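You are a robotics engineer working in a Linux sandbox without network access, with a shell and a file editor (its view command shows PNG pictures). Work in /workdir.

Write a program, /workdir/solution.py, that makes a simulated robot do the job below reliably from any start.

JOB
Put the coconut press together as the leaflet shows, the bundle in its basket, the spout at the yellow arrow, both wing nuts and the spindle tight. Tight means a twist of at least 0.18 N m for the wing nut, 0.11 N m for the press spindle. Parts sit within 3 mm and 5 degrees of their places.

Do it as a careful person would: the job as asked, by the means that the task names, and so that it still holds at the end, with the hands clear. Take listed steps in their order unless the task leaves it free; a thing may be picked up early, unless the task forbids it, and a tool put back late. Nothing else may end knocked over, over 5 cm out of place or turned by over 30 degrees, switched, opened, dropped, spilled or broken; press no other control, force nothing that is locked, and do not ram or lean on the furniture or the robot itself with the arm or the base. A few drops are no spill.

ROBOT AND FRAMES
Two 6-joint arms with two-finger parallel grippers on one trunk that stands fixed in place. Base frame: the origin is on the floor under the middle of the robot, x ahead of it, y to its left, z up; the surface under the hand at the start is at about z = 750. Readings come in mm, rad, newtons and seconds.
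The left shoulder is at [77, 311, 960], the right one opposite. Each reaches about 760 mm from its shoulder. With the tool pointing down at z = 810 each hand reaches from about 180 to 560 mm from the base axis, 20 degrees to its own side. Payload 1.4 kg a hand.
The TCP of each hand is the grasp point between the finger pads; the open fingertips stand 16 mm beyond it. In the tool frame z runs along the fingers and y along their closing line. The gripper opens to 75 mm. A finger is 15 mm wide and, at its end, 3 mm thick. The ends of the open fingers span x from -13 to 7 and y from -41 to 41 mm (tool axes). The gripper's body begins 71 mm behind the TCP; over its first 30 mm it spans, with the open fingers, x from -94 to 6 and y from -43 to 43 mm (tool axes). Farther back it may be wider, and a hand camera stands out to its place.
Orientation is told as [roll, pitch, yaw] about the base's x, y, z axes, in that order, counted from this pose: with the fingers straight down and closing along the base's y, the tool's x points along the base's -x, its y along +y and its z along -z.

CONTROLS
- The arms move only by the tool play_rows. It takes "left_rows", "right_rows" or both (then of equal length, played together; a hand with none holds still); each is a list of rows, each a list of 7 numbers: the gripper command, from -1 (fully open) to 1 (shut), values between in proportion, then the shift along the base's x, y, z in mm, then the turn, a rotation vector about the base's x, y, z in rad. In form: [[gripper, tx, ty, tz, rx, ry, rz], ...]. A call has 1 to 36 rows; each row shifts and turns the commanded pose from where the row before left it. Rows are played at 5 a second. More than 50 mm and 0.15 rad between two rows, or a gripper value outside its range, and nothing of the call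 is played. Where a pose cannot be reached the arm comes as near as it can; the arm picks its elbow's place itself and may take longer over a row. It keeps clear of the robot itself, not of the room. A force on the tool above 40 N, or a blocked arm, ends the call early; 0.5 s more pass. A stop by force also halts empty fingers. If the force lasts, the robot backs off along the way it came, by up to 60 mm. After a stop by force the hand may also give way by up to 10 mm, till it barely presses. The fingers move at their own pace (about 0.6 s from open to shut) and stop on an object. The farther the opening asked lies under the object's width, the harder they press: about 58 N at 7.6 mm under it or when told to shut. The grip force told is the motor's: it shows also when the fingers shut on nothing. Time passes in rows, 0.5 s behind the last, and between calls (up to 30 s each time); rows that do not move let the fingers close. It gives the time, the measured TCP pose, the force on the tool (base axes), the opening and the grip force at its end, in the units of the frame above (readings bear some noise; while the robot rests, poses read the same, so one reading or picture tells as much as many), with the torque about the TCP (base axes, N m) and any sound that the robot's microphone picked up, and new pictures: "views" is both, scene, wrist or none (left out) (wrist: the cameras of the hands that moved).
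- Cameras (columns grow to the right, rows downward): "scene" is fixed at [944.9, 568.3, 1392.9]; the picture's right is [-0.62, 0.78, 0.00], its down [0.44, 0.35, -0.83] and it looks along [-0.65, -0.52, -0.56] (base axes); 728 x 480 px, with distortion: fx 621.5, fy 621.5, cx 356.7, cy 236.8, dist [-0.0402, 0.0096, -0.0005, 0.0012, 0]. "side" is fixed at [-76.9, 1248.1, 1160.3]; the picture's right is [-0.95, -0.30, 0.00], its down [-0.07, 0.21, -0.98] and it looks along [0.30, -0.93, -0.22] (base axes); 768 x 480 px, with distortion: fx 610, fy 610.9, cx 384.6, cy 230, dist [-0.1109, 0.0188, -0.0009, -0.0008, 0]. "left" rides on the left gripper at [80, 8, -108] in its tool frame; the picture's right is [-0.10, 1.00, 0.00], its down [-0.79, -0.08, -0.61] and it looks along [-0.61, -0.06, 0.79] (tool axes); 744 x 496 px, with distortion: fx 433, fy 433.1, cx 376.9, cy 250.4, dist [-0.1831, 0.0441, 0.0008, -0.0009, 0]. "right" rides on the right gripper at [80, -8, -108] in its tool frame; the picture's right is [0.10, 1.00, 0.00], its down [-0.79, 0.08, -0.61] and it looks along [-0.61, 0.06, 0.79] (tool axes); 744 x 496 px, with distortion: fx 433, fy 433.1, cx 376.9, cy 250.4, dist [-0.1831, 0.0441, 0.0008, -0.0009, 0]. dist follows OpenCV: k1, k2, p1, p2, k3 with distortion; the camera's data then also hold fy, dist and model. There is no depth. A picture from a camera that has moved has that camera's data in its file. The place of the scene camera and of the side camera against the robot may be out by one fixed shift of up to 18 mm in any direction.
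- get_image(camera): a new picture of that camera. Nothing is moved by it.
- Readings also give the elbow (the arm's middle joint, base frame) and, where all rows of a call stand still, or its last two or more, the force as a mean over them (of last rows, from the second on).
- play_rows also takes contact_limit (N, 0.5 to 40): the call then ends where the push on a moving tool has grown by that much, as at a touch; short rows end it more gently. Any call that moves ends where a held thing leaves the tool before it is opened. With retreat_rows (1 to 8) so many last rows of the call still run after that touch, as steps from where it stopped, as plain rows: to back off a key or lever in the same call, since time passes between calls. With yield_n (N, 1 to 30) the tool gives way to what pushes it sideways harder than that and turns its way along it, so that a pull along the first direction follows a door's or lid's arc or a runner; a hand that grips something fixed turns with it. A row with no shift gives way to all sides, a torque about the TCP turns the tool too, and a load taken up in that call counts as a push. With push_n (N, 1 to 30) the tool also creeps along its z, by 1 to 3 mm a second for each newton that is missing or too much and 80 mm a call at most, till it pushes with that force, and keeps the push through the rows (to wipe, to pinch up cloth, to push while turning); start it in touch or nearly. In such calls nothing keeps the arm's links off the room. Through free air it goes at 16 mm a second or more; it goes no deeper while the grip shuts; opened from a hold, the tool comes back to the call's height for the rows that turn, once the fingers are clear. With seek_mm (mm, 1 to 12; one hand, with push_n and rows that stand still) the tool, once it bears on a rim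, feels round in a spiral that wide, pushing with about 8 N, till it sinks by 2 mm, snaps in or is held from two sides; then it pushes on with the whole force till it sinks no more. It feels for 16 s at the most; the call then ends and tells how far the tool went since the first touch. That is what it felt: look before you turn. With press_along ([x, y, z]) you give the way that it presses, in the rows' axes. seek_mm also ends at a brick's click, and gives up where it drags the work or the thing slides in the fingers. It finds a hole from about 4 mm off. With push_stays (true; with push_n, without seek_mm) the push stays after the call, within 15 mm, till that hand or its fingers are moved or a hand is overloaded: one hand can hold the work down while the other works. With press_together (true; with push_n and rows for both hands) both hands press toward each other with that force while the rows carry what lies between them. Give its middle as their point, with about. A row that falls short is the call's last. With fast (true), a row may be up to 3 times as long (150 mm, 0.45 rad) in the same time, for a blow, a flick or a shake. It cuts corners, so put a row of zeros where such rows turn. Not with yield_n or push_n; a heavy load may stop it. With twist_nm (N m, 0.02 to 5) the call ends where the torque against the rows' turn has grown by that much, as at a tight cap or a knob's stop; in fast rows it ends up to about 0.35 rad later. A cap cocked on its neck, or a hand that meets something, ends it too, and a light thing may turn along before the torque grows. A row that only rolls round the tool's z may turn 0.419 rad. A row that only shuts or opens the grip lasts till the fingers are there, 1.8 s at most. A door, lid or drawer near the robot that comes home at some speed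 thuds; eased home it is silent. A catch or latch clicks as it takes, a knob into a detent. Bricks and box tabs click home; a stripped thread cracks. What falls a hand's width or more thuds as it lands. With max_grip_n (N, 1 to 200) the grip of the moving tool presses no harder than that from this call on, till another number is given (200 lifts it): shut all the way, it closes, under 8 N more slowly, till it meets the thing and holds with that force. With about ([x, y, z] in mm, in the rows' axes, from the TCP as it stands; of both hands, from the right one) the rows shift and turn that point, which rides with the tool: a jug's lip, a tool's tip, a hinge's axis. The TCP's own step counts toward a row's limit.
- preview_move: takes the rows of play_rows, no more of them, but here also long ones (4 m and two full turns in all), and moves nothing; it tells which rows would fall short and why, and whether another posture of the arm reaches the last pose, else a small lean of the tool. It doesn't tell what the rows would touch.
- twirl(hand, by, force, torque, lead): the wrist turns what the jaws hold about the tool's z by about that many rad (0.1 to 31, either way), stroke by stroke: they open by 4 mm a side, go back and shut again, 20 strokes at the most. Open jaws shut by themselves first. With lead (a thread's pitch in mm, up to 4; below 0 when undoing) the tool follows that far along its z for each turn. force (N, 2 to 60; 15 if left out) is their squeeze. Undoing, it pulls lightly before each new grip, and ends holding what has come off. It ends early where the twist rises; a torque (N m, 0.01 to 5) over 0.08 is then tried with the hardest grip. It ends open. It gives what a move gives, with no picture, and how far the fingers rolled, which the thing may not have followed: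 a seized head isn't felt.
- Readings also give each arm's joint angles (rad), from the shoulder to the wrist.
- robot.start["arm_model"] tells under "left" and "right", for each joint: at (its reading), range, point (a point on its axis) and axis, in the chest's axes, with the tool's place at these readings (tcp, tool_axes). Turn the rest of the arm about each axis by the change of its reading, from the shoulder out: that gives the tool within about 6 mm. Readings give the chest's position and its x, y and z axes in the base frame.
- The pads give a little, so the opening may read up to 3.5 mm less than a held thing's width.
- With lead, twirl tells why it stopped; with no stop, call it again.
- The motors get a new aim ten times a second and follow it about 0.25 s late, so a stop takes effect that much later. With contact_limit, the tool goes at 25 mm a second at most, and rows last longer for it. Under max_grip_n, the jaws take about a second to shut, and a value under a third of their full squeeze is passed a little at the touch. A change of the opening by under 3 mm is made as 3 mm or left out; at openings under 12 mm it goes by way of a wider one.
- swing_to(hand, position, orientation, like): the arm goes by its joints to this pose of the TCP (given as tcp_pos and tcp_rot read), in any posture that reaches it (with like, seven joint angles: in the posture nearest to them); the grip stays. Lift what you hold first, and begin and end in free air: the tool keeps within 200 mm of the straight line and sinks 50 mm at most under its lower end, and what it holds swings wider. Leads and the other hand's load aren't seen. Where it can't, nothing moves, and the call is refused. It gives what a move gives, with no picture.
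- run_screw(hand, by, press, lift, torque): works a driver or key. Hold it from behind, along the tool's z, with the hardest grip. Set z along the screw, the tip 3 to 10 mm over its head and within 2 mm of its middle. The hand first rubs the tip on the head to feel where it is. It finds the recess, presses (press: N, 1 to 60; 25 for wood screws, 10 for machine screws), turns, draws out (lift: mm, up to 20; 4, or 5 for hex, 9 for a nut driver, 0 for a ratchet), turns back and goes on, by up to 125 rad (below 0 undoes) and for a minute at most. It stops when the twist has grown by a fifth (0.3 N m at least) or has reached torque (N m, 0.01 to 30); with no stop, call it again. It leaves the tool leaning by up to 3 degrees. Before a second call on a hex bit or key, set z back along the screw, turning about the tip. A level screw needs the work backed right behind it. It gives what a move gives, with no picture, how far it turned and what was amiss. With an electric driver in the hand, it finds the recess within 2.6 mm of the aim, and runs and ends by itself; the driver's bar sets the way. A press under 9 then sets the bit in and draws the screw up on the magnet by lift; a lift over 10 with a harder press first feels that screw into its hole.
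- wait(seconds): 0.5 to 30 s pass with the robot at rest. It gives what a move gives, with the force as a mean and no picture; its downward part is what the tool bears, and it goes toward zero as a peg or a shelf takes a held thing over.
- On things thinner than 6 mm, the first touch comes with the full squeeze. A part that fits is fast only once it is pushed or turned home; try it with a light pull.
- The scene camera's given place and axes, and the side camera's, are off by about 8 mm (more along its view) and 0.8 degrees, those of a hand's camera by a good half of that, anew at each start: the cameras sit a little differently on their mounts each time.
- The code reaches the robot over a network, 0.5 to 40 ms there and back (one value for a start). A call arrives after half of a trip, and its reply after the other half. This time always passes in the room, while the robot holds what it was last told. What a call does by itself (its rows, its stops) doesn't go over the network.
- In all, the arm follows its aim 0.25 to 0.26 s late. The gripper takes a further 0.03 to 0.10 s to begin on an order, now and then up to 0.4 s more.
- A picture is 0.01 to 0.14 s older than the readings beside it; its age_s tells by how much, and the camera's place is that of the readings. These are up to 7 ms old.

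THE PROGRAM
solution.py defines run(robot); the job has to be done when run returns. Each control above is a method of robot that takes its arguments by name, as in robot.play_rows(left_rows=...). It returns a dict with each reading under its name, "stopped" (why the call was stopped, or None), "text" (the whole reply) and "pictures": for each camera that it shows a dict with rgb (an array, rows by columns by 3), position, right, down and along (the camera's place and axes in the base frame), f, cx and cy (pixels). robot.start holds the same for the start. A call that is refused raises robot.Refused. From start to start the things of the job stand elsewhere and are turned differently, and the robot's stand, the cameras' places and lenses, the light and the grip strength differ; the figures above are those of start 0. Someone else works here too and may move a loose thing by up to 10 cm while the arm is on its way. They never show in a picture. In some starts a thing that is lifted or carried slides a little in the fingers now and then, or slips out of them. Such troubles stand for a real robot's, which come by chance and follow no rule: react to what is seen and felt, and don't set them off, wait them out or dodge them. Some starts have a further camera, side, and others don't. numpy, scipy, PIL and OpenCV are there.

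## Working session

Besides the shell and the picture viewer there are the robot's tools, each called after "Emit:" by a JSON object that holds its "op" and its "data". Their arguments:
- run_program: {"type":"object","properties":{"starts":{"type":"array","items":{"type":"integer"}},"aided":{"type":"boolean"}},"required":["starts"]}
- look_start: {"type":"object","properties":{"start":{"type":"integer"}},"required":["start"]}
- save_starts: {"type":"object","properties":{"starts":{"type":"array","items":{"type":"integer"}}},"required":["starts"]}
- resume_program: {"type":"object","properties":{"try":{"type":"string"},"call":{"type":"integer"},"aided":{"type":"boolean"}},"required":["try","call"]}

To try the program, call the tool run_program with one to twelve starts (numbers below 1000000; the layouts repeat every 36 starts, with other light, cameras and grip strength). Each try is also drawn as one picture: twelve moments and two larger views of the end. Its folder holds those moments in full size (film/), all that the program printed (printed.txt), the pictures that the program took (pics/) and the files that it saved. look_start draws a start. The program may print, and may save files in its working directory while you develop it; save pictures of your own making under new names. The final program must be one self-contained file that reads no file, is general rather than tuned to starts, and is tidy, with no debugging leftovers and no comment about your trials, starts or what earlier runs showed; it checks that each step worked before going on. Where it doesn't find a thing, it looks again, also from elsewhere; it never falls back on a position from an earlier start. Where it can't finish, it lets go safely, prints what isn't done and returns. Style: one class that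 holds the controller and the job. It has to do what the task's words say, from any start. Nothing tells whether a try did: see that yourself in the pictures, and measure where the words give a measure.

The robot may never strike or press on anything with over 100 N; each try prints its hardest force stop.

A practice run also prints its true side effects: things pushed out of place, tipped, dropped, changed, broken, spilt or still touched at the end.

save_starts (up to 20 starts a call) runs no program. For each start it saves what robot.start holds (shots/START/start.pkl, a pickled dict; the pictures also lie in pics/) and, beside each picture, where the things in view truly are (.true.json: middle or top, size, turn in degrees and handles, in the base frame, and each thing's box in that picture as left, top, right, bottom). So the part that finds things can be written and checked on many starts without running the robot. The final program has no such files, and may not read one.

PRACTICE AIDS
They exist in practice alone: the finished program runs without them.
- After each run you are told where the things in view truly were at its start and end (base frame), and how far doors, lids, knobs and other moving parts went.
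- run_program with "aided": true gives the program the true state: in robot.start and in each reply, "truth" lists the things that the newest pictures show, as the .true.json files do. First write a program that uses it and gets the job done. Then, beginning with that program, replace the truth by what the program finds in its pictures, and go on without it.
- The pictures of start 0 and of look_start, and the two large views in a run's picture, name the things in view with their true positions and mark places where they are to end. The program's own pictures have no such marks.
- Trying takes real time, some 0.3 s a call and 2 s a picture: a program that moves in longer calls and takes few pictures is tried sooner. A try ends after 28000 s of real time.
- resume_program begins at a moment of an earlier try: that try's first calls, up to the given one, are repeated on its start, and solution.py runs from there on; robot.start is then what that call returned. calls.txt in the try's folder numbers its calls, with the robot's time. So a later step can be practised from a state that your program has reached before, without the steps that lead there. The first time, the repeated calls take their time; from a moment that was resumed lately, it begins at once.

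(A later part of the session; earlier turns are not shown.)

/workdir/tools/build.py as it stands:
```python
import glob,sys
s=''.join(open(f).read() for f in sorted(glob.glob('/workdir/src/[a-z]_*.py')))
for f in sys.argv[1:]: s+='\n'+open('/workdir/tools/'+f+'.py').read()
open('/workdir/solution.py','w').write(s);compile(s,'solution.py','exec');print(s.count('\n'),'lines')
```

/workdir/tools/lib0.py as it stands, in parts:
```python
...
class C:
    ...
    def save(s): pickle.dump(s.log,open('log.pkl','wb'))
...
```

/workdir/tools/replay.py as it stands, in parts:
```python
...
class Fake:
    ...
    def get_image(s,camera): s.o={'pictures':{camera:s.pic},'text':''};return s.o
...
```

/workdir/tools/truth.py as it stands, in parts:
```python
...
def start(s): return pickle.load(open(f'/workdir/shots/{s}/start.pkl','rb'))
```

Emit:
{"op": "run_program", "data": {"starts": [152,168,169,170,171,172,173,174,175,176,177,178]}}

```text
start 152: the program ran to its end; ended at 1574 s after 915 calls; force stops 0; side effects: none; picture: runs/047_start152/film.png
truly, at the start (base frame, mm): press base middle [513.0, 92.0, 830.0], turned 40.0 degrees; spouted drip pan middle [621.0, 351.0, 770.0], turned 116.0 degrees; punched press basket middle [385.0, 314.0, 795.0], turned -78.0 degrees; grated coconut bundle middle [395.0, 478.0, 784.0], turned -51.0 degrees; pressing plate middle [509.0, 516.0, 783.0], turned -165.0 degrees; spacer tube middle [631.0, -125.0, 815.0], turned -86.0 degrees; spacer tube middle [635.0, -185.0, 815.0], turned -86.0 degrees; cross beam middle [513.0, -317.0, 770.0], turned -94.0 degrees; wing nut middle [478.0, -163.0, 770.0], turned 61.0 degrees; wing nut middle [364.0, -210.0, 762.0], turned 117.0 degrees; press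 spindle middle [596.0, -355.0, 765.0], turned -92.0 degrees; coconut press parts board middle [521.0, 409.0, 754.0], turned -86.0 degrees; coconut press parts board middle [547.0, -217.0, 769.0], turned -86.0 degrees
truly, at the end (base frame, mm): press base middle [513.0, 92.0, 830.0], turned 40.0 degrees; spouted drip pan middle [522.0, 82.0, 777.0], turned 39.0 degrees; punched press basket middle [513.0, 93.0, 806.0], turned -49.0 degrees; grated coconut bundle middle [513.0, 92.0, 800.0], turned 7.0 degrees; pressing plate middle [513.0, 93.0, 851.0], turned -93.0 degrees; spacer tube middle [448.0, 38.0, 822.0], turned -81.0 degrees; spacer tube middle [578.0, 146.0, 822.0], turned -34.0 degrees; cross beam middle [512.0, 92.0, 891.0], turned -140.0 degrees; wing nut middle [578.0, 147.0, 909.0], turned 51.0 degrees; wing nut middle [448.0, 37.0, 909.0], turned 109.0 degrees; press spindle middle [512.0, 92.0, 920.0], turned 176.0 degrees; coconut press parts board middle [521.0, 409.0, 754.0], turned -86.0 degrees; coconut press parts board middle [547.0, -216.0, 769.0], turned -86.0 degrees
The press is together and tight.

start 168: the program ran to its end; ended at 1146 s after 674 calls; force stops 0; side effects: none; picture: runs/047_start168/film.png
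truly, at the start (base frame, mm): press base middle [359.0, -77.0, 830.0], turned 97.0 degrees; spouted drip pan middle [419.0, 158.0, 770.0], turned -176.0 degrees; punched press basket middle [246.0, 187.0, 795.0], turned 104.0 degrees; grated coconut bundle middle [341.0, 382.0, 782.0], turned 46.0 degrees; pressing plate middle [478.0, 328.0, 783.0], turned 101.0 degrees; spacer tube middle [438.0, -297.0, 815.0], turned -87.0 degrees; spacer tube middle [441.0, -357.0, 815.0], turned -87.0 degrees; cross beam middle [385.0, -462.0, 770.0], turned -82.0 degrees; wing nut middle [293.0, -321.0, 770.0], turned 20.0 degrees; wing nut middle [254.0, -391.0, 770.0], turned 139.0 degrees; press spindle middle [479.0, -505.0, 769.0], turned 87.0 degrees; coconut press parts board middle [352.0, -386.0, 769.0], turned -87.0 degrees; coconut press parts board middle [367.0, 237.0, 754.0], turned -90.0 degrees; coconut press leaflet middle [685.0, -87.0, 883.0], turned -83.0 degrees
truly, at the end (base frame, mm): press base middle [359.0, -77.0, 830.0], turned 97.0 degrees; spouted drip pan middle [372.0, -75.0, 777.0], turned 97.0 degrees; punched press basket middle [359.0, -77.0, 806.0], turned 35.0 degrees; grated coconut bundle middle [359.0, -78.0, 800.0], turned -73.0 degrees; pressing plate middle [359.0, -78.0, 851.0], turned 133.0 degrees; spacer tube middle [349.0, 7.0, 822.0], turned -69.0 degrees; spacer tube middle [370.0, -162.0, 822.0], turned -148.0 degrees; cross beam middle [359.0, -78.0, 891.0], turned 97.0 degrees; wing nut middle [349.0, 7.0, 909.0], turned 135.0 degrees; wing nut middle [370.0, -162.0, 909.0], turned -73.0 degrees; press spindle middle [359.0, -78.0, 919.0], turned 98.0 degrees; coconut press parts board middle [352.0, -386.0, 769.0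], turned -87.0 degrees; coconut press parts board middle [367.0, 237.0, 754.0], turned -90.0 degrees
The press is together and tight.

start 169: the program ran to its end; ended at 1502 s after 858 calls; force stops 0; side effects: none; picture: runs/047_start169/film.png
truly, at the start (base frame, mm): press base middle [400.0, 4.0, 830.0], turned 21.0 degrees; spouted drip pan middle [461.0, 281.0, 770.0], turned -161.0 degrees; punched press basket middle [309.0, 257.0, 795.0], turned -91.0 degrees; grated coconut bundle middle [231.0, 362.0, 782.0], turned -94.0 degrees; pressing plate middle [413.0, 402.0, 783.0], turned -91.0 degrees; spacer tube middle [451.0, -186.0, 815.0], turned -89.0 degrees; spacer tube middle [452.0, -246.0, 815.0], turned -89.0 degrees; cross beam middle [327.0, -407.0, 770.0], turned -177.0 degrees; wing nut middle [308.0, -210.0, 770.0], turned 29.0 degrees; wing nut middle [364.0, -278.0, 770.0], turned 133.0 degrees; press spindle middle [496.0, -285.0, 768.0], turned 91.0 degrees; coconut press parts board middle [362.0, -272.0, 769.0], turned -89.0 degrees; coconut press parts board middle [396.0, 320.0, 754.0], turned -91.0 degrees; coconut press leaflet middle [694.0, 39.0, 883.0], turned -90.0 degrees
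truly, at the end (base frame, mm): press base middle [401.0, 5.0, 830.0], turned 21.0 degrees; spouted drip pan middle [405.0, -6.0, 777.0], turned 20.0 degrees; punched press basket middle [401.0, 6.0, 806.0], turned -121.0 degrees; grated coconut bundle middle [400.0, 7.0, 800.0], turned 24.0 degrees; pressing plate middle [401.0, 5.0, 851.0], turned 177.0 degrees; spacer tube middle [322.0, -25.0, 822.0], turned -121.0 degrees; spacer tube middle [481.0, 36.0, 822.0], turned -144.0 degrees; cross beam middle [402.0, 5.0, 891.0], turned -159.0 degrees; wing nut middle [321.0, -25.0, 909.0], turned -58.0 degrees; wing nut middle [480.0, 35.0, 909.0], turned 114.0 degrees; press spindle middle [402.0, 5.0, 919.0], turned 138.0 degrees; coconut press parts board middle [396.0, 320.0, 754.0], turned -91.0 degrees; coconut press parts board middle [362.0, -272.0, 769.0], turned -89.0 degrees
The press is together and tight.

start 170: the program ran to its end; ended at 1321 s after 778 calls; force stops 0; side effects: none; picture: runs/047_start170/film.png
truly, at the start (base frame, mm): press base middle [358.0, 44.0, 830.0], turned -173.0 degrees; spouted drip pan middle [438.0, 300.0, 770.0], turned 54.0 degrees; punched press basket middle [241.0, 298.0, 795.0], turned 175.0 degrees; grated coconut bundle middle [233.0, 447.0, 784.0], turned 174.0 degrees; pressing plate middle [426.0, 461.0, 783.0], turned 9.0 degrees; spacer tube middle [471.0, -169.0, 815.0], turned -86.0 degrees; spacer tube middle [475.0, -229.0, 815.0], turned -86.0 degrees; cross beam middle [329.0, -223.0, 770.0], turned -108.0 degrees; wing nut middle [201.0, -245.0, 759.0], turned 102.0 degrees; wing nut middle [292.0, -393.0, 770.0], turned 59.0 degrees; press spindle middle [508.0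, -384.0, 767.0], turned -123.0 degrees; coconut press parts board middle [375.0, 337.0, 754.0], turned -90.0 degrees; coconut press parts board middle [387.0, -260.0, 769.0], turned -86.0 degrees
truly, at the end (base frame, mm): press base middle [358.0, 44.0, 830.0], turned -173.0 degrees; spouted drip pan middle [356.0, 55.0, 777.0], turned -172.0 degrees; punched press basket middle [358.0, 42.0, 806.0], turned 165.0 degrees; grated coconut bundle middle [357.0, 44.0, 800.0], turned 11.0 degrees; pressing plate middle [358.0, 43.0, 851.0], turned 26.0 degrees; spacer tube middle [274.0, 34.0, 822.0], turned -96.0 degrees; spacer tube middle [443.0, 55.0, 822.0], turned 0.0 degrees; cross beam middle [358.0, 44.0, 891.0], turned -173.0 degrees; wing nut middle [443.0, 54.0, 909.0], turned -76.0 degrees; wing nut middle [274.0, 33.0, 909.0], turned 18.0 degrees; press spindle middle [358.0, 44.0, 919.0], turned 69.0 degrees; coconut press parts board middle [375.0, 337.0, 754.0], turned -90.0 degrees; coconut press parts board middle [387.0, -260.0, 769.0], turned -86.0 degrees
The press is together and tight.

start 171: the program ran to its end; ended at 1464 s after 864 calls; force stops 0; side effects: none; picture: runs/047_start171/film.png
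truly, at the start (base frame, mm): press base middle [416.0, 46.0, 830.0], turned -93.0 degrees; spouted drip pan middle [500.0, 257.0, 770.0], turned 177.0 degrees; punched press basket middle [244.0, 257.0, 795.0], turned 1.0 degrees; grated coconut bundle middle [204.0, 461.0, 781.0], turned 178.0 degrees; pressing plate middle [435.0, 465.0, 783.0], turned -8.0 degrees; spacer tube middle [443.0, -173.0, 815.0], turned -79.0 degrees; spacer tube middle [455.0, -232.0, 815.0], turned -79.0 degrees; cross beam middle [352.0, -209.0, 770.0], turned -71.0 degrees; wing nut middle [230.0, -340.0, 770.0], turned -79.0 degrees; wing nut middle [297.0, -400.0, 770.0], turned -71.0 degrees; press spindle middle [523.0, -346.0, 769.0], turned -4.0 degrees; coconut press parts board middle [368.0, 355.0, 754.0], turned -94.0 degrees; coconut press parts board middle [371.0, -274.0, 769.0], turned -79.0 degrees
truly, at the end (base frame, mm): press base middle [416.0, 46.0, 830.0], turned -93.0 degrees; spouted drip pan middle [404.0, 47.0, 777.0], turned -93.0 degrees; punched press basket middle [416.0, 47.0, 806.0], turned 14.0 degrees; grated coconut bundle middle [417.0, 47.0, 800.0], turned 117.0 degrees; pressing plate middle [416.0, 47.0, 851.0], turned 122.0 degrees; spacer tube middle [420.0, 130.0, 822.0], turned -4.0 degrees; spacer tube middle [412.0, -39.0, 822.0], turned -122.0 degrees; cross beam middle [416.0, 46.0, 891.0], turned -93.0 degrees; wing nut middle [411.0, -39.0, 909.0], turned 121.0 degrees; wing nut middle [420.0, 131.0, 909.0], turned 37.0 degrees; press spindle middle [416.0, 46.0, 919.0], turned 57.0 degrees; coconut press parts board middle [368.0, 355.0, 754.0], turned -94.0 degrees; coconut press parts board middle [371.0, -274.0, 769.0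], turned -79.0 degrees
The press is together and tight.

start 172: the program ran to its end; ended at 1325 s after 779 calls; force stops 0; side effects: none; picture: runs/047_start172/film.png
truly, at the start (base frame, mm): press base middle [439.0, 23.0, 830.0], turned -24.0 degrees; spouted drip pan middle [525.0, 293.0, 770.0], turned -159.0 degrees; punched press basket middle [375.0, 265.0, 795.0], turned -89.0 degrees; grated coconut bundle middle [350.0, 360.0, 784.0], turned -86.0 degrees; pressing plate middle [326.0, 478.0, 782.0], turned -67.0 degrees; spacer tube middle [490.0, -160.0, 815.0], turned -90.0 degrees; spacer tube middle [490.0, -220.0, 815.0], turned -90.0 degrees; cross beam middle [385.0, -244.0, 770.0], turned -90.0 degrees; wing nut middle [436.0, -217.0, 770.0], turned -88.0 degrees; wing nut middle [262.0, -342.0, 770.0], turned -75.0 degrees; press spindle middle [542.0, -273.0, 768.0], turned 107.0 degrees; coconut press parts board middle [400.0, -244.0, 769.0], turned -90.0 degrees; coconut press parts board middle [459.0, 331.0, 754.0], turned -89.0 degrees
truly, at the end (base frame, mm): press base middle [439.0, 23.0, 830.0], turned -24.0 degrees; spouted drip pan middle [433.0, 11.0, 777.0], turned -24.0 degrees; punched press basket middle [438.0, 23.0, 806.0], turned -94.0 degrees; grated coconut bundle middle [438.0, 21.0, 800.0], turned -98.0 degrees; pressing plate middle [439.0, 23.0, 851.0], turned -165.0 degrees; spacer tube middle [361.0, 58.0, 822.0], turned -155.0 degrees; spacer tube middle [517.0, -11.0, 822.0], turned -157.0 degrees; cross beam middle [438.0, 23.0, 891.0], turned -24.0 degrees; wing nut middle [517.0, -12.0, 909.0], turned -110.0 degrees; wing nut middle [361.0, 57.0, 909.0], turned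 -13.0 degrees; press spindle middle [438.0, 23.0, 919.0], turned 156.0 degrees; coconut press parts board middle [459.0, 331.0, 754.0], turned -89.0 degrees; coconut press parts board middle [400.0, -244.0, 769.0], turned -90.0 degrees
The press is together and tight.

start 173: the program ran to its end; ended at 1389 s after 804 calls; force stops 1, the hardest at 43 N; side effects: none; picture: runs/047_start173/film.png
truly, at the start (base frame, mm): press base middle [394.0, 10.0, 830.0], turned -170.0 degrees; spouted drip pan middle [532.0, 247.0, 770.0], turned -158.0 degrees; punched press basket middle [358.0, 221.0, 795.0], turned -103.0 degrees; grated coconut bundle middle [316.0, 399.0, 784.0], turned 75.0 degrees; pressing plate middle [478.0, 366.0, 783.0], turned -88.0 degrees; spacer tube middle [544.0, -177.0, 815.0], turned -95.0 degrees; spacer tube middle [538.0, -236.0, 815.0], turned -95.0 degrees; cross beam middle [434.0, -320.0, 770.0], turned -112.0 degrees; wing nut middle [316.0, -244.0, 770.0], turned -141.0 degrees; wing nut middle [339.0, -372.0, 770.0], turned -133.0 degrees; press spindle middle [539.0, -300.0, 769.0], turned 53.0 degrees; coconut press parts board middle [465.0, 283.0, 754.0], turned -88.0 degrees; coconut press parts board middle [447.0, -254.0, 769.0], turned -95.0 degrees
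truly, at the end (base frame, mm): press base middle [394.0, 10.0, 830.0], turned -170.0 degrees; spouted drip pan middle [392.0, 23.0, 777.0], turned -170.0 degrees; punched press basket middle [394.0, 11.0, 806.0], turned -105.0 degrees; grated coconut bundle middle [394.0, 9.0, 800.0], turned 70.0 degrees; pressing plate middle [393.0, 11.0, 851.0], turned -112.0 degrees; spacer tube middle [311.0, -5.0, 822.0], turned -139.0 degrees; spacer tube middle [478.0, 25.0, 822.0], turned -75.0 degrees; cross beam middle [395.0, 10.0, 891.0], turned -170.0 degrees; wing nut middle [478.0, 24.0, 909.0], turned -134.0 degrees; wing nut middle [310.0, -5.0, 909.0], turned -71.0 degrees; press spindle middle [395.0, 10.0, 919.0], turned 89.0 degrees; coconut press parts board middle [465.0, 283.0, 754.0], turned -88.0 degrees; coconut press parts board middle [447.0, -254.0, 769.0], turned -95.0 degrees
The press is together and tight.

start 174: the program ran to its end; ended at 1588 s after 931 calls; force stops 0; side effects: none; picture: runs/047_start174/film.png
truly, at the start (base frame, mm): press base middle [430.0, -62.0, 830.0], turned -59.0 degrees; spouted drip pan middle [435.0, 183.0, 770.0], turned -162.0 degrees; punched press basket middle [243.0, 217.0, 795.0], turned -47.0 degrees; grated coconut bundle middle [226.0, 338.0, 784.0], turned -5.0 degrees; pressing plate middle [385.0, 348.0, 783.0], turned 1.0 degrees; spacer tube middle [450.0, -276.0, 815.0], turned -91.0 degrees; spacer tube middle [449.0, -336.0, 815.0], turned -91.0 degrees; cross beam middle [343.0, -359.0, 770.0], turned -91.0 degrees; wing nut middle [256.0, -264.0, 770.0], turned 17.0 degrees; wing nut middle [398.0, -415.0, 770.0], turned -134.0 degrees; press spindle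 middle [540.0, -315.0, 765.0], turned -57.0 degrees; coconut press parts board middle [358.0, -359.0, 769.0], turned -91.0 degrees; coconut press parts board middle [370.0, 223.0, 754.0], turned -92.0 degrees; coconut press leaflet middle [685.0, -35.0, 883.0], turned -85.0 degrees
truly, at the end (base frame, mm): press base middle [430.0, -62.0, 830.0], turned -59.0 degrees; spouted drip pan middle [420.0, -68.0, 777.0], turned -58.0 degrees; punched press basket middle [431.0, -62.0, 806.0], turned 7.0 degrees; pressing plate middle [431.0, -63.0, 851.0], turned -103.0 degrees; spacer tube middle [474.0, -134.0, 822.0], turned 171.0 degrees; spacer tube middle [386.0, 12.0, 822.0], turned -161.0 degrees; cross beam middle [430.0, -61.0, 891.0], turned -59.0 degrees; wing nut middle [386.0, 11.0, 909.0], turned 52.0 degrees; wing nut middle [474.0, -134.0, 909.0], turned -106.0 degrees; press spindle middle [430.0, -61.0, 919.0], turned 61.0 degrees; coconut press parts board middle [358.0, -359.0, 769.0], turned -91.0 degrees; coconut press parts board middle [370.0, 223.0, 754.0], turned -92.0 degrees
The press is together and tight.

start 175: the program ran to its end; ended at 660 s after 329 calls; force stops 1, the hardest at 68 N; side effects: none; picture: runs/047_start175/film.png
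truly, at the start (base frame, mm): press base middle [561.0, -71.0, 830.0], turned 9.0 degrees; spouted drip pan middle [540.0, 180.0, 770.0], turned 111.0 degrees; punched press basket middle [377.0, 87.0, 794.0], turned 4.0 degrees; grated coconut bundle middle [361.0, 287.0, 784.0], turned 119.0 degrees; pressing plate middle [537.0, 387.0, 782.0], turned -143.0 degrees; spacer tube middle [549.0, -306.0, 815.0], turned -77.0 degrees; spacer tube middle [563.0, -365.0, 815.0], turned -77.0 degrees; cross beam middle [452.0, -351.0, 770.0], turned -101.0 degrees; wing nut middle [358.0, -428.0, 770.0], turned -75.0 degrees; wing nut middle [428.0, -504.0, 770.0], turned -8.0 degrees; press spindle middle [615.0, -477.0, 769.0], turned 8.0 degrees; coconut press parts board middle [475.0, 237.0, 754.0], turned -90.0 degrees; coconut press parts board middle [481.0, -409.0, 769.0], turned -77.0 degrees
truly, at the end (base frame, mm): press base middle [488.0, -80.0, 830.0], turned 12.0 degrees; spouted drip pan middle [491.0, -91.0, 777.0], turned 13.0 degrees; punched press basket middle [487.0, -79.0, 806.0], turned 69.0 degrees; grated coconut bundle middle [487.0, -80.0, 800.0], turned 25.0 degrees; pressing plate middle [488.0, -78.0, 851.0], turned 128.0 degrees; spacer tube middle [549.0, -306.0, 815.0], turned -77.0 degrees; spacer tube middle [563.0, -365.0, 815.0], turned -77.0 degrees; cross beam middle [452.0, -351.0, 770.0], turned -101.0 degrees; wing nut middle [358.0, -428.0, 770.0], turned -75.0 degrees; wing nut middle [428.0, -504.0, 770.0], turned -8.0 degrees; press spindle middle [615.0, -477.0, 769.0], turned 8.0 degrees; coconut press parts board middle [481.0, -409.0, 769.0], turned -77.0 degrees; coconut press parts board middle [475.0, 237.0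, 754.0], turned -90.0 degrees
Stopped because the first tube cannot be made out.
Not done: first tube, second tube, beam, first nut, second nut, spindle.

start 176: the program ran to its end; ended at 1659 s after 971 calls; force stops 0; side effects: none; picture: runs/047_start176/film.png
truly, at the start (base frame, mm): press base middle [568.0, -3.0, 830.0], turned -1.0 degrees; spouted drip pan middle [568.0, 260.0, 770.0], turned -55.0 degrees; punched press basket middle [360.0, 194.0, 794.0], turned 134.0 degrees; grated coconut bundle middle [337.0, 453.0, 784.0], turned 69.0 degrees; pressing plate middle [490.0, 419.0, 783.0], turned -90.0 degrees; spacer tube middle [565.0, -177.0, 815.0], turned -90.0 degrees; spacer tube middle [565.0, -237.0, 815.0], turned -90.0 degrees; cross beam middle [636.0, -307.0, 769.0], turned -81.0 degrees; wing nut middle [292.0, -126.0, 760.0], turned -84.0 degrees; wing nut middle [407.0, -311.0, 770.0], turned 0.0 degrees; press spindle middle [535.0, -346.0, 769.0], turned -166.0 degrees; coconut press parts board middle [475.0, 337.0, 754.0], turned -90.0 degrees; coconut press parts board middle [475.0, -262.0, 769.0], turned -90.0 degrees
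truly, at the end (base frame, mm): press base middle [469.0, -8.0, 830.0], turned -8.0 degrees; spouted drip pan middle [468.0, -20.0, 777.0], turned -8.0 degrees; punched press basket middle [469.0, -7.0, 806.0], turned -114.0 degrees; grated coconut bundle middle [469.0, -8.0, 800.0], turned 6.0 degrees; pressing plate middle [469.0, -7.0, 851.0], turned -123.0 degrees; spacer tube middle [554.0, -19.0, 822.0], turned -147.0 degrees; spacer tube middle [386.0, 4.0, 822.0], turned -118.0 degrees; cross beam middle [470.0, -7.0, 891.0], turned -8.0 degrees; wing nut middle [385.0, 4.0, 909.0], turned 92.0 degrees; wing nut middle [554.0, -20.0, 909.0], turned 89.0 degrees; press spindle middle [470.0, -7.0, 919.0], turned 114.0 degrees; coconut press parts board middle [475.0, 337.0, 754.0], turned -90.0 degrees; coconut press parts board middle [475.0, -262.0, 769.0], turned -90.0 degrees
The press is together and tight.

start 177: the program ran to its end; ended at 1466 s after 851 calls; force stops 0; side effects: none; picture: runs/047_start177/film.png
truly, at the start (base frame, mm): press base middle [442.0, -59.0, 830.0], turned 125.0 degrees; spouted drip pan middle [533.0, 229.0, 770.0], turned -159.0 degrees; punched press basket middle [347.0, 185.0, 795.0], turned -166.0 degrees; grated coconut bundle middle [352.0, 347.0, 784.0], turned 105.0 degrees; pressing plate middle [479.0, 348.0, 783.0], turned -89.0 degrees; spacer tube middle [568.0, -291.0, 815.0], turned -96.0 degrees; spacer tube middle [561.0, -351.0, 815.0], turned -96.0 degrees; cross beam middle [595.0, -498.0, 770.0], turned 23.0 degrees; wing nut middle [362.0, -231.0, 770.0], turned 108.0 degrees; wing nut middle [334.0, -372.0, 770.0], turned -134.0 degrees; press spindle middle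 [620.0, -359.0, 767.0], turned -95.0 degrees; coconut press parts board middle [466.0, 266.0, 754.0], turned -89.0 degrees; coconut press parts board middle [469.0, -366.0, 769.0], turned -96.0 degrees
truly, at the end (base frame, mm): press base middle [442.0, -59.0, 830.0], turned 125.0 degrees; spouted drip pan middle [453.0, -51.0, 777.0], turned 124.0 degrees; punched press basket middle [442.0, -59.0, 806.0], turned -73.0 degrees; grated coconut bundle middle [442.0, -59.0, 800.0], turned 103.0 degrees; pressing plate middle [442.0, -60.0, 851.0], turned -77.0 degrees; spacer tube middle [395.0, 11.0, 822.0], turned -117.0 degrees; spacer tube middle [491.0, -129.0, 822.0], turned -125.0 degrees; cross beam middle [442.0, -59.0, 891.0], turned -56.0 degrees; wing nut middle [394.0, 11.0, 909.0], turned 163.0 degrees; wing nut middle [490.0, -129.0, 909.0], turned -106.0 degrees; press spindle middle [442.0, -59.0, 919.0], turned -175.0 degrees; coconut press parts board middle [469.0, -366.0, 769.0], turned -96.0 degrees; coconut press parts board middle [466.0, 266.0, 754.0], turned -89.0 degrees
The press is together and tight.

start 178: the program ran to its end; ended at 1718 s after 1057 calls; force stops 0; side effects: none; picture: runs/047_start178/film.png
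truly, at the start (base frame, mm): press base middle [507.0, 9.0, 830.0], turned 80.0 degrees; spouted drip pan middle [537.0, 254.0, 770.0], turned 75.0 degrees; punched press basket middle [311.0, 275.0, 795.0], turned 13.0 degrees; grated coconut bundle middle [333.0, 478.0, 782.0], turned 155.0 degrees; pressing plate middle [497.0, 447.0, 783.0], turned 58.0 degrees; spacer tube middle [514.0, -186.0, 815.0], turned -84.0 degrees; spacer tube middle [520.0, -245.0, 815.0], turned -84.0 degrees; cross beam middle [553.0, -407.0, 770.0], turned 56.0 degrees; wing nut middle [292.0, -132.0, 759.0], turned -170.0 degrees; wing nut middle [287.0, -326.0, 770.0], turned 2.0 degrees; press spindle middle [477.0, -239.0, 769.0], turned 6.0 degrees; coconut press parts board middle [434.0, -280.0, 769.0], turned -84.0 degrees; coconut press parts board middle [437.0, 334.0, 754.0], turned -88.0 degrees
truly, at the end (base frame, mm): press base middle [507.0, 9.0, 830.0], turned 80.0 degrees; spouted drip pan middle [519.0, 8.0, 777.0], turned 80.0 degrees; punched press basket middle [507.0, 10.0, 806.0], turned -109.0 degrees; grated coconut bundle middle [508.0, 10.0, 800.0], turned 14.0 degrees; pressing plate middle [507.0, 10.0, 851.0], turned 63.0 degrees; spacer tube middle [522.0, 93.0, 822.0], turned -155.0 degrees; spacer tube middle [493.0, -74.0, 822.0], turned -154.0 degrees; cross beam middle [508.0, 8.0, 891.0], turned 80.0 degrees; wing nut middle [493.0, -75.0, 909.0], turned 54.0 degrees; wing nut middle [522.0, 93.0, 909.0], turned -31.0 degrees; press spindle middle [508.0, 8.0, 919.0], turned 110.0 degrees; coconut press parts board middle [437.0, 334.0, 754.0], turned -88.0 degrees; coconut press parts board middle [434.0, -279.0, 769.0], turned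 -84.0 degrees
The press is together and tight.
```

```bash
cd /workdir; ls runs/047_start175/film; cat > tools/pm.py <<'E'
from PIL import Image, ImageDraw
import glob,json,sys
d=glob.glob('/workdir/runs/%s_start%s'%tuple(sys.argv[1:3]))[0];a,b=map(float,sys.argv[3:5])
f=sorted([x for x in glob.glob(d+'/pics/*.png') if '/000_' not in x],key=lambda f:int(f.split('/')[-1].split('_')[0]))
calls=[l.split() for l in open(d+'/calls.txt') if 'get_image' in l]
sel=[(x,c) for x,c in zip(f,calls) if a<=float(c[1])<=b][::int(sys.argv[6]) if len(sys.argv)>6 else 1]
n=5 if len(sel)<=20 else 7
W=1860//n;H=W*2//3
out=Image.new('RGB',(W*n,H*((len(sel)+n-1)//n)))
for i,(x,c) in enumerate(sel):
    im=Image.open(x).convert('RGB').resize((W,H)); ImageDraw.Draw(im).text((4,4),x.split('/')[-1][:-4]+' call '+c[0]+' t'+c[1],fill='red')
    out.paste(im,((i%n)*W,(i//n)*H))
out.save('/workdir/tmp/'+sys.argv[5]+'.png');print(len(sel))
E
awk '$2>300{printf "%s:%s%s ",$1,$2,($4=="get_image"?"P":"")}' runs/047_start175/calls.txt; python3 tools/pm.py 047 175 370 700 s175_a
```

```text
00_0s.png
01_33s.png
02_60s.png
03_87s.png
04_119s.png
05_159s.png
06_204s.png
07_260s.png
08_333s.png
09_428s.png
10_535s.png
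11_660s.png
142:301.6 143:303.1 144:304.6 145:306.2 146:307.7 147:307.7P 148:307.9P 149:309.6 150:309.6P 151:309.8P 152:310.0P 153:310.2P 154:312.6 155:314.1 156:315.6 157:317.1 158:317.1P 159:317.5P 160:317.6P 161:321.2 162:324.8 163:333.2 164:335.1 165:336.9 166:336.9P 167:347.4 168:349.1 169:349.1P 170:353.7 171:354.6 172:355.6 173:357.5 174:357.5P 175:359.9 176:359.9P 177:383.1 178:383.1P 179:385.1 180:385.1P 181:386.7 182:389.4 183:391.3 184:391.3P 185:395.7 186:395.7P 187:397.7 188:398.6 189:399.5 190:401.4 191:401.4P 192:405.1 193:405.1P 194:427.8 195:427.8P 196:429.9 197:429.9P 198:432.6 199:434.6 200:434.6P 201:444.8 202:444.8P 203:449.2 204:450.1 205:451.0 206:452.9 207:452.9P 208:455.1 209:455.1P 210:462.2 211:462.2P 212:464.3 213:464.3P 214:467.1 215:469.0 216:469.0P 217:475.8 218:475.8P 219:481.1 220:484.2 221:488.4 222:488.4P 223:492.5 224:493.4 225:494.3 226:496.2 227:496.2P 228:499.5 229:499.6P 230:507.0 231:507.1P 232:509.1 233:509.1P 234:511.9 235:513.8 236:513.8P 237:521.9 238:521.9P 239:529.4 240:529.5P 241:529.6P 242:531.5 243:533.0 244:534.6 245:536.1 246:537.6 247:539.3 248:540.8 249:540.8P 250:541.0P 251:542.6 252:544.1 253:545.6 254:547.1 255:548.6 256:548.7P 257:548.9P 258:551.3 259:552.8 260:554.3 261:554.3P 262:554.6P 263:556.2 264:557.7 265:559.2 266:560.7 267:561.6 268:563.6 269:563.6P 270:563.8P 271:568.1 272:571.6 273:571.6P 274:577.7 275:577.7P 276:579.8 277:579.8P 278:581.1 279:582.6 280:584.6 281:584.6P 282:590.2 283:590.2P 284:595.2 285:595.3P 286:595.5P 287:597.1 288:598.4 289:599.9 290:601.4 291:603.0 292:604.5 293:606.0 294:607.5 295:607.5P 296:607.6P 297:609.3 298:610.8 299:612.3 300:613.9 301:615.8 302:617.1 303:617.1P 304:617.4P 305:618.4 306:619.3 307:621.0 308:621.0P 309:621.2P 310:625.4 311:628.5 312:628.5P 313:630.7 314:630.7P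 315:632.6 316:632.7P 317:635.0 318:635.0P 319:642.3 320:642.3P 321:644.3 322:644.3P 323:651.3 324:651.3P 325:653.4 326:653.4P 327:655.2 328:655.2P 329:660.2 55
```

View /workdir/tmp/s175_a.png

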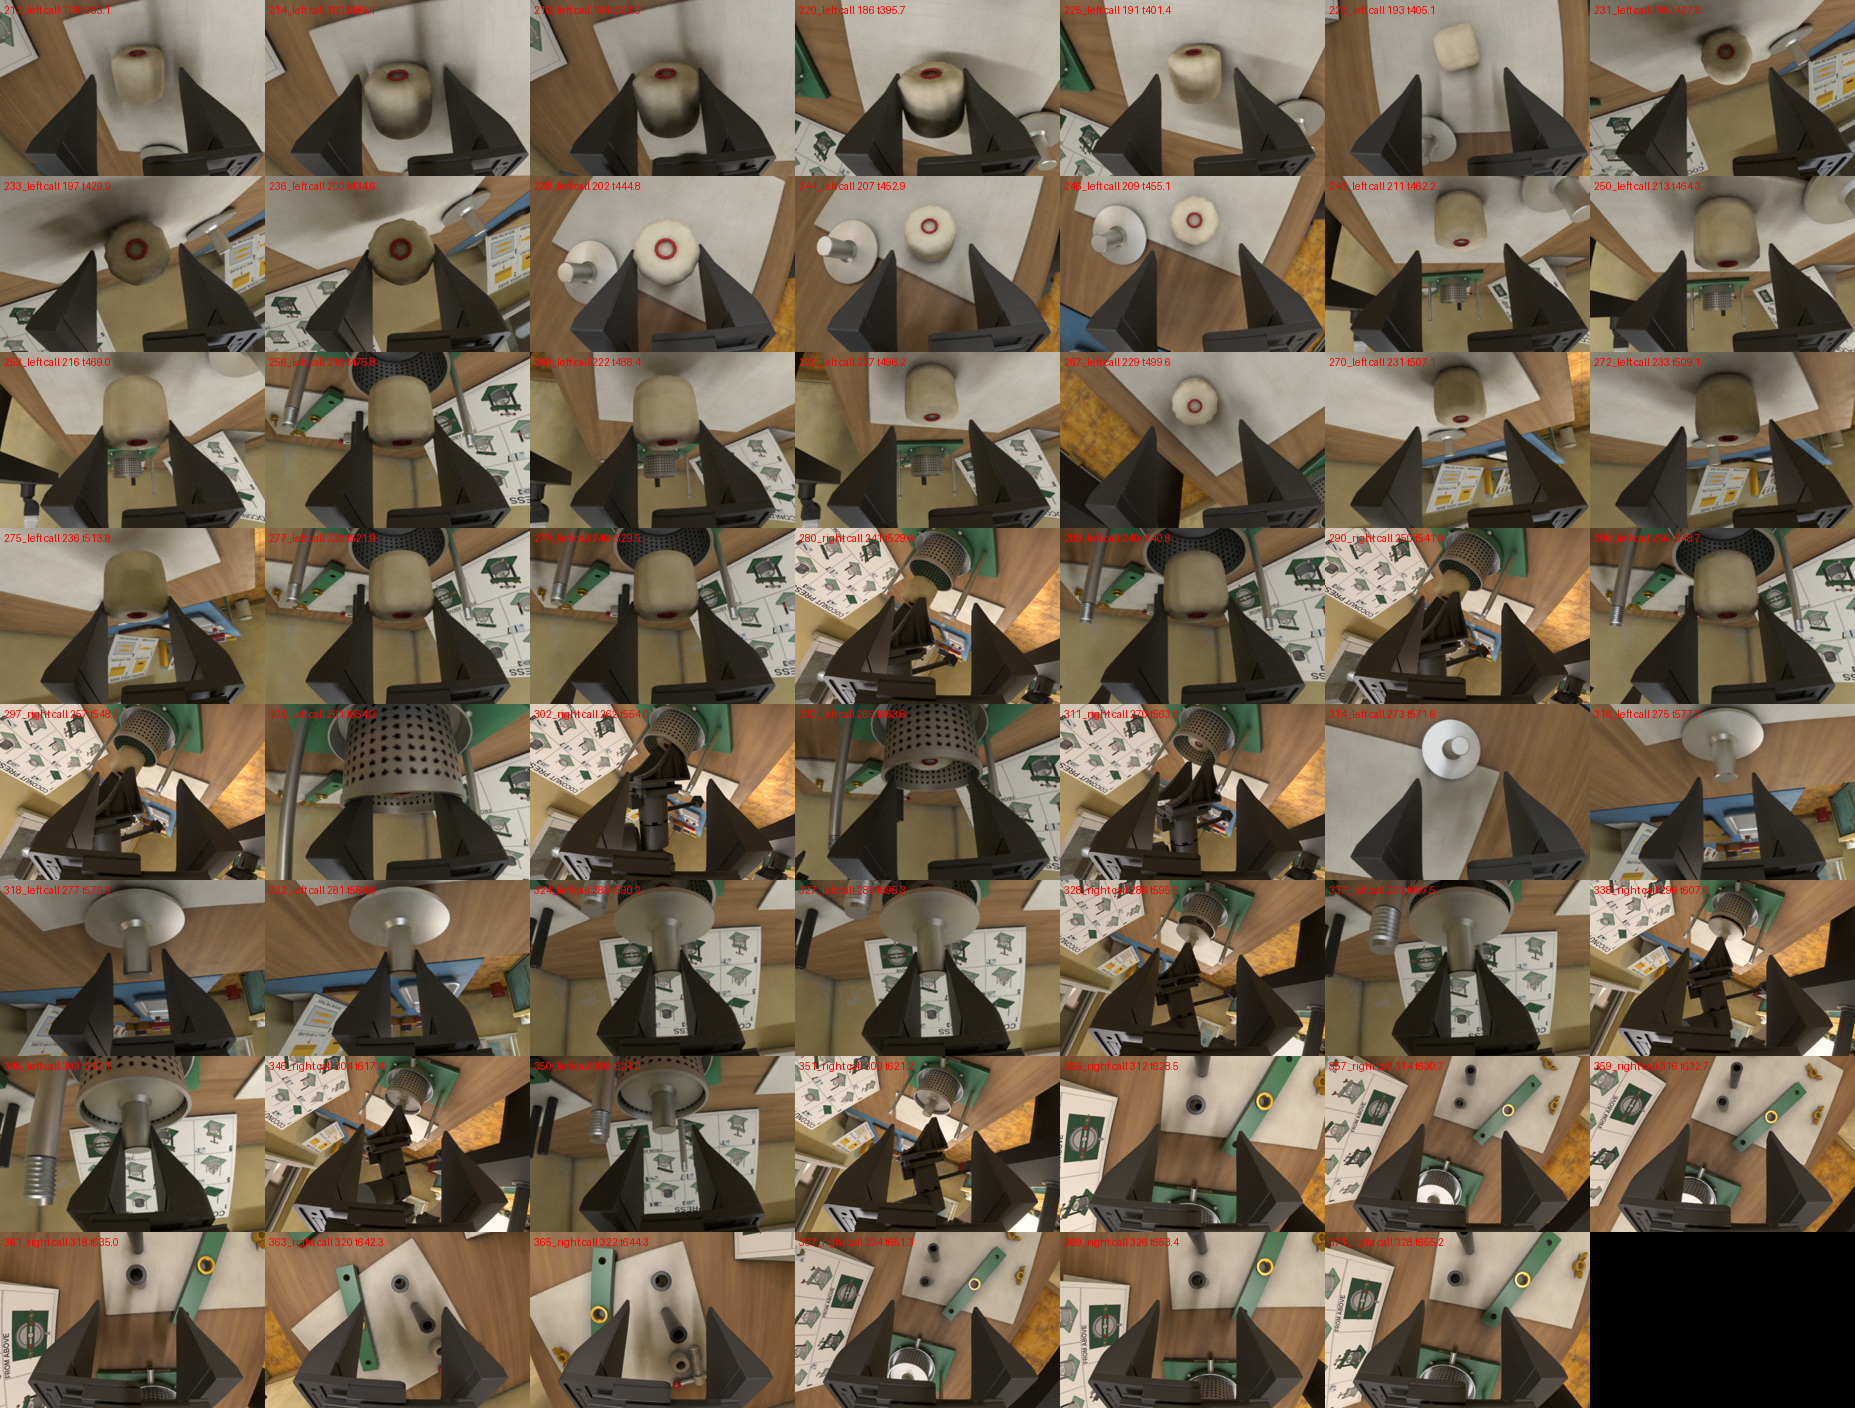

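```bash
cd /workdir; awk '$2>80&&$2<300{printf "%s:%s%s ",$1,$2,($4=="get_image"?"P":"")}' runs/047_start175/calls.txt; python3 tools/pm.py 047 175 86 370 s175_b
```

```text
24:80.2 25:80.2P 26:87.0 27:87.0P 28:94.9 29:103.1 30:103.1P 31:107.8 32:107.8P 33:110.0 34:110.0P 35:111.6 36:114.9 37:118.8 38:119.7 39:120.6 40:122.5 41:125.8 42:125.8P 43:131.1 44:136.5 45:136.5P 46:145.2 47:145.2P 48:147.1 49:147.1P 50:148.7 51:150.2 52:152.1 53:152.1P 54:158.6 55:158.6P 56:164.1 57:165.0 58:165.9 59:167.9 60:167.9P 61:172.1 62:172.1P 63:177.6 64:177.6P 65:179.8 66:179.8P 67:181.1 68:182.6 69:184.5 70:184.6P 71:193.6 72:193.6P 73:201.1 74:201.2P 75:201.4P 76:203.0 77:204.4 78:205.9 79:207.4 80:207.4P 81:207.5P 82:209.2 83:210.7 84:212.2 85:213.7 86:215.7 87:215.7P 88:215.8P 89:216.9 90:217.8 91:219.7 92:219.7P 93:219.8P 94:224.0 95:226.5 96:226.5P 97:231.1 98:234.9 99:234.9P 100:237.0 101:237.0P 102:238.4 103:239.9 104:241.7 105:241.7P 106:246.4 107:246.4P 108:251.3 109:251.4P 110:251.5P 111:253.3 112:254.8 113:256.3 114:257.8 115:257.8P 116:257.9P 117:260.0 118:261.5 119:261.5P 120:261.7P 121:262.7 122:263.6 123:265.6 124:265.6P 125:265.7P 126:269.1 127:272.7 128:272.7P 129:278.0 130:278.0P 131:280.1 132:280.2P 133:281.7 134:284.7 135:286.4 136:286.4P 137:293.3 138:293.3P 139:299.8 140:299.8P 57
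```

View /workdir/tmp/s175_b.png

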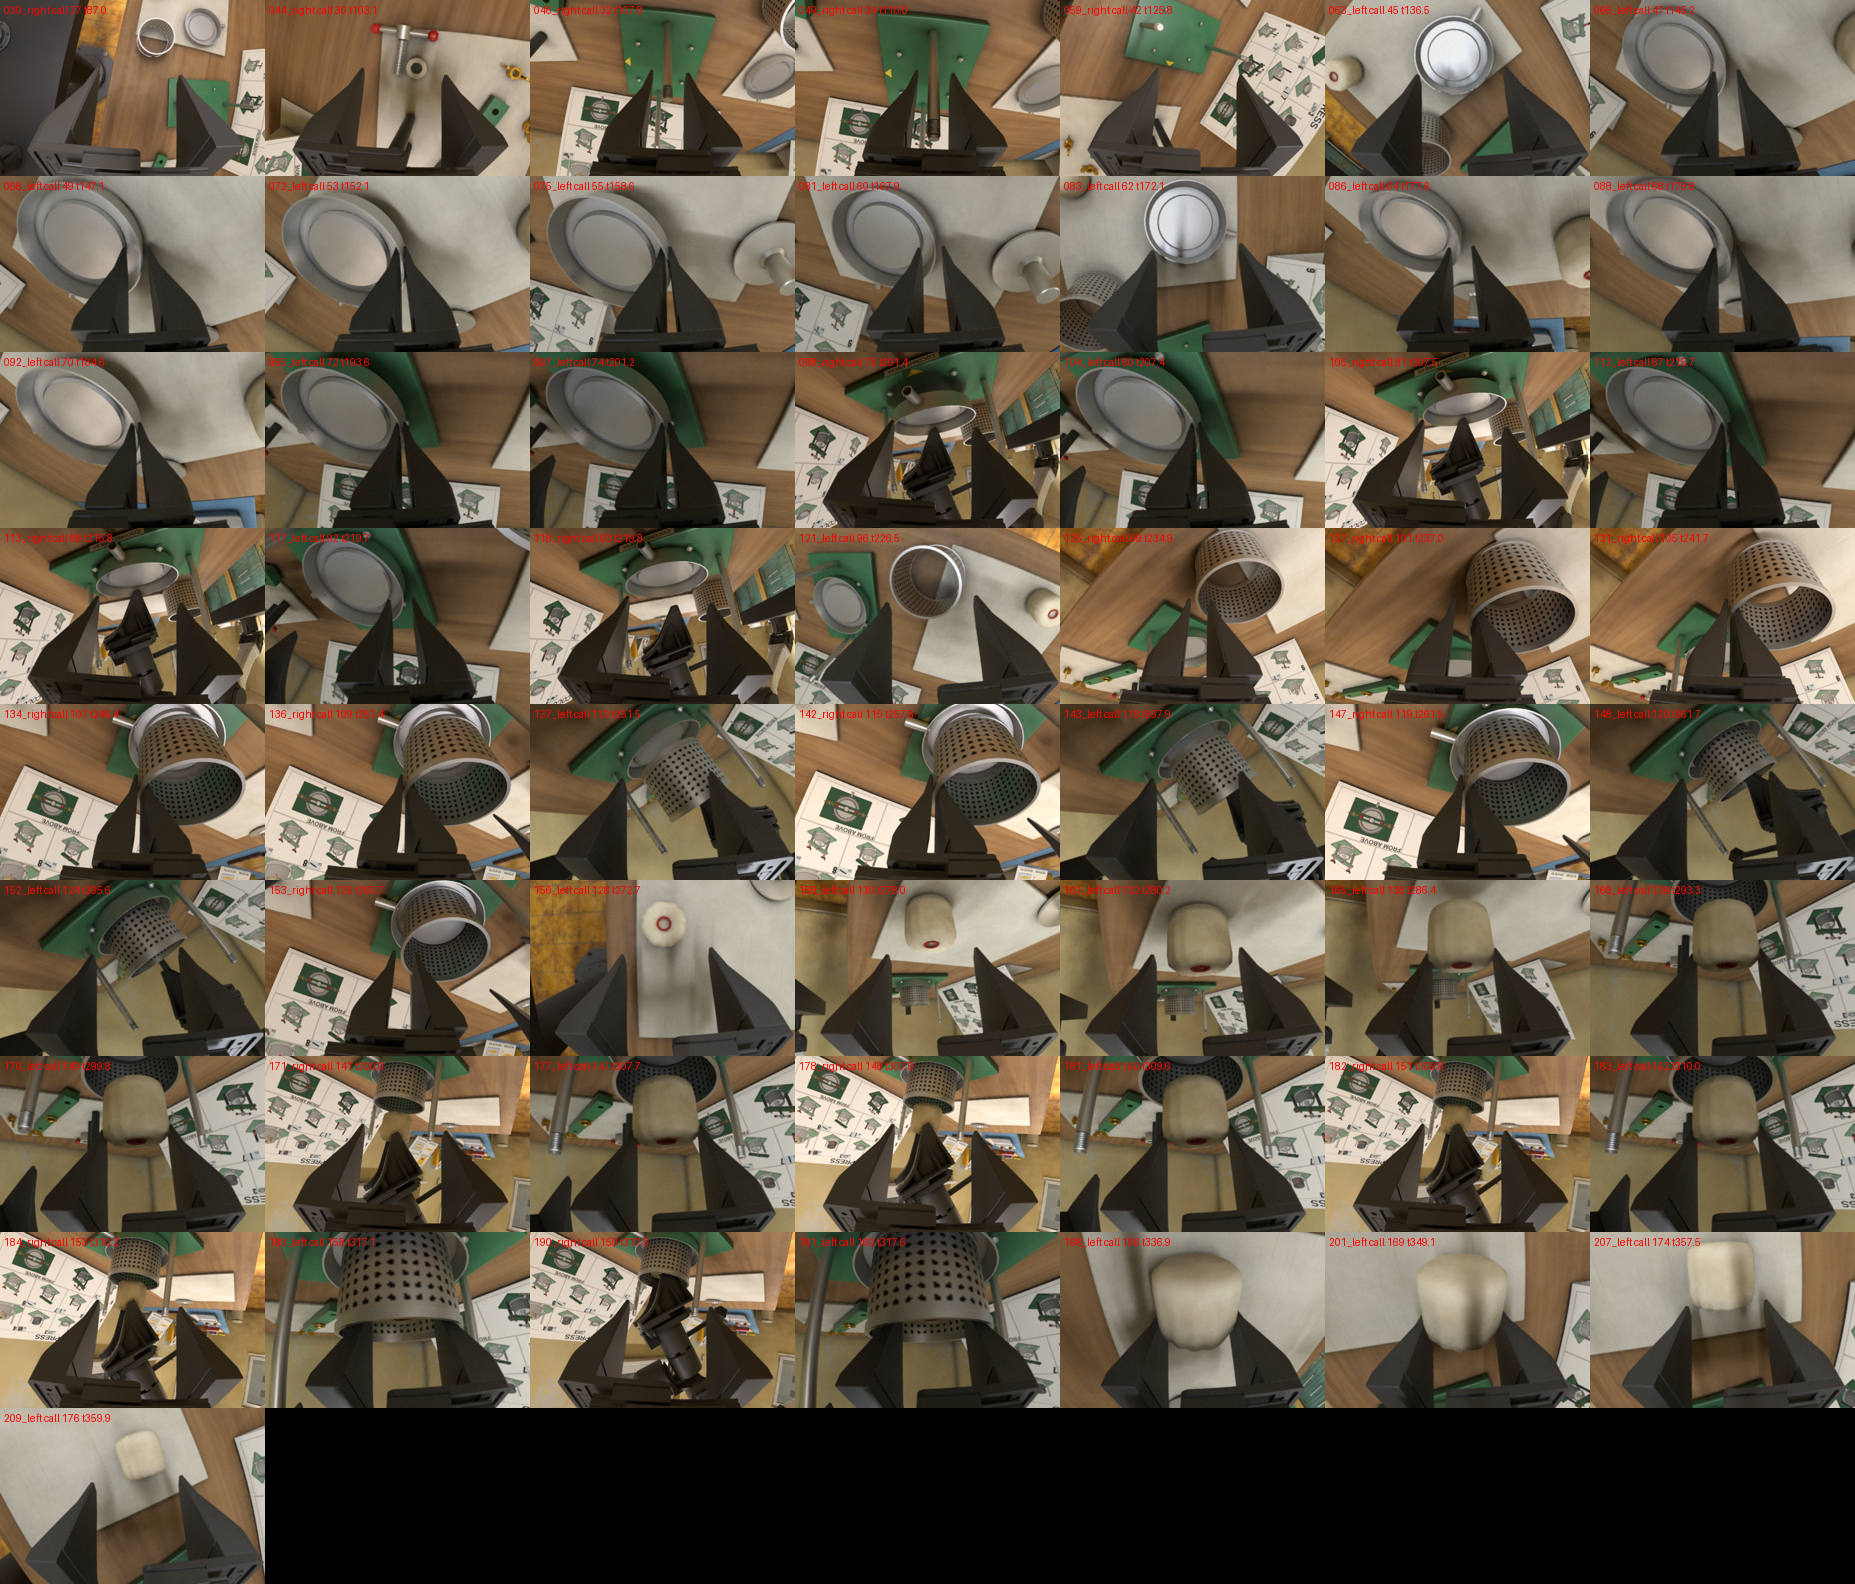

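```bash
cd /workdir; cat > solution.py <<'E'
def run(robot):
    print(robot.start['text'], robot.start.get('stopped'))
    for camera in ('scene', 'left'):
        robot.get_image(camera=camera)
E
python3 - <<'E'
from PIL import Image
d='/workdir/runs/047_start175/pics/'
out=Image.new('RGB',(744*2,496*2))
for i,n in enumerate(['189_left','190_right','301_left','302_right']): out.paste(Image.open(d+n+'.png'),(i%2*744,i//2*496))
out.save('/workdir/tmp/s175_c.png')
E
```

```text
(no output)
```

Emit:
{"op": "resume_program", "data": {"try": "047_start175", "call": 164}}

```text
start 175: the program ran to its end; ended at 335 s after 2 calls; force stops 1, the hardest at 68 N; side effects: press board a is still touched; press pulp is still touched; picture: runs/048_start175/film.png
truly, at the start (base frame, mm): press base middle [561.0, -71.0, 830.0], turned 9.0 degrees; spouted drip pan middle [540.0, 180.0, 770.0], turned 111.0 degrees; punched press basket middle [377.0, 87.0, 794.0], turned 4.0 degrees; grated coconut bundle middle [361.0, 287.0, 784.0], turned 119.0 degrees; pressing plate middle [537.0, 387.0, 782.0], turned -143.0 degrees; spacer tube middle [549.0, -306.0, 815.0], turned -77.0 degrees; spacer tube middle [563.0, -365.0, 815.0], turned -77.0 degrees; cross beam middle [452.0, -351.0, 770.0], turned -101.0 degrees; wing nut middle [358.0, -428.0, 770.0], turned -75.0 degrees; wing nut middle [428.0, -504.0, 770.0], turned -8.0 degrees; press spindle middle [615.0, -477.0, 769.0], turned 8.0 degrees; coconut press parts board middle [475.0, 237.0, 754.0], turned -90.0 degrees; coconut press parts board middle [481.0, -409.0, 769.0], turned -77.0 degrees
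truly, at the end (base frame, mm): press base middle [488.0, -80.0, 830.0], turned 12.0 degrees; spouted drip pan middle [491.0, -91.0, 777.0], turned 13.0 degrees; punched press basket middle [488.0, -79.0, 806.0], turned 69.0 degrees; grated coconut bundle middle [554.0, 156.0, 787.0], turned 173.0 degrees; pressing plate middle [537.0, 387.0, 782.0], turned -143.0 degrees; spacer tube middle [549.0, -306.0, 815.0], turned -77.0 degrees; spacer tube middle [563.0, -365.0, 815.0], turned -77.0 degrees; cross beam middle [452.0, -351.0, 770.0], turned -101.0 degrees; wing nut middle [358.0, -428.0, 770.0], turned -75.0 degrees; wing nut middle [428.0, -504.0, 770.0], turned -8.0 degrees; press spindle middle [615.0, -477.0, 769.0], turned 8.0 degrees; coconut press parts board middle [475.0, 237.0, 754.0], turned -90.0 degrees; coconut press parts board middle [481.0, -409.0, 769.0], turned -77.0 degrees; coconut press leaflet middle [797.0, -67.0, 883.0], turned -91.0 degrees
t: 335.1
left_tcp_pos: [550.4, 180.2, 780.0]
left_tcp_rot: [0.192, -0.044, 1.821]
left_ft_force: [2.2, -0.8, 4.0]
left_wrist_torque: [-0.02, -0.14, -0.06]
left_grip_width: 54.0
left_grip_force: 13.9
left_joint angles: [0.148, 1.393, 0.0, 0.377, 1.566, 1.536, 1.97]
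left_elbow: [337.1, 259.0, 1007.1]
right_tcp_pos: [301.3, -416.7, 1044.4]
right_tcp_rot: [0.002, -0.194, -0.448]
right_ft_force: [0.2, 0.0, 0.5]
right_wrist_torque: [-0.01, -0.01, -0.04]
right_grip_width: 74.8
right_grip_force: 0.1
right_joint angles: [-0.45, 0.005, 0.0, 1.546, 1.396, 1.569, -0.002]
right_elbow: [78.9, -309.0, 1223.8]
left joints allow a turn about the tool's z of: [0.0, 0.0]
chest position: [-0.2, -0.1, 960.0]
chest axes: [[1.0, 0.0, 0.0001], [0.0, 1.0, 0.0], [-0.0001, 0.0, 1.0]]
stops so far: 1, the hardest at 68 N
stopped in row 7 (left hand): the force on the tool passed its limit at 68 N (the readings are from after the stop); the commanded pose is now the measured one stopped in row 7 (left hand): the force on the tool passed its limit at 68 N (the readings are from after the stop); the commanded pose is now the measured one
```

```bash
cd /workdir/tools; python3 build.py; ls ../runs/048*/pics ../runs/048*/film
```

```text
1926 lines
../runs/048_start175/film:
00_0s.png
01_28s.png
02_44s.png
03_65s.png
04_87s.png
05_110s.png
06_145s.png
07_178s.png
08_216s.png
09_260s.png
10_310s.png
11_335s.png

../runs/048_start175/pics:
198_scene.json
198_scene.png
199_left.json
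199_left.png
```

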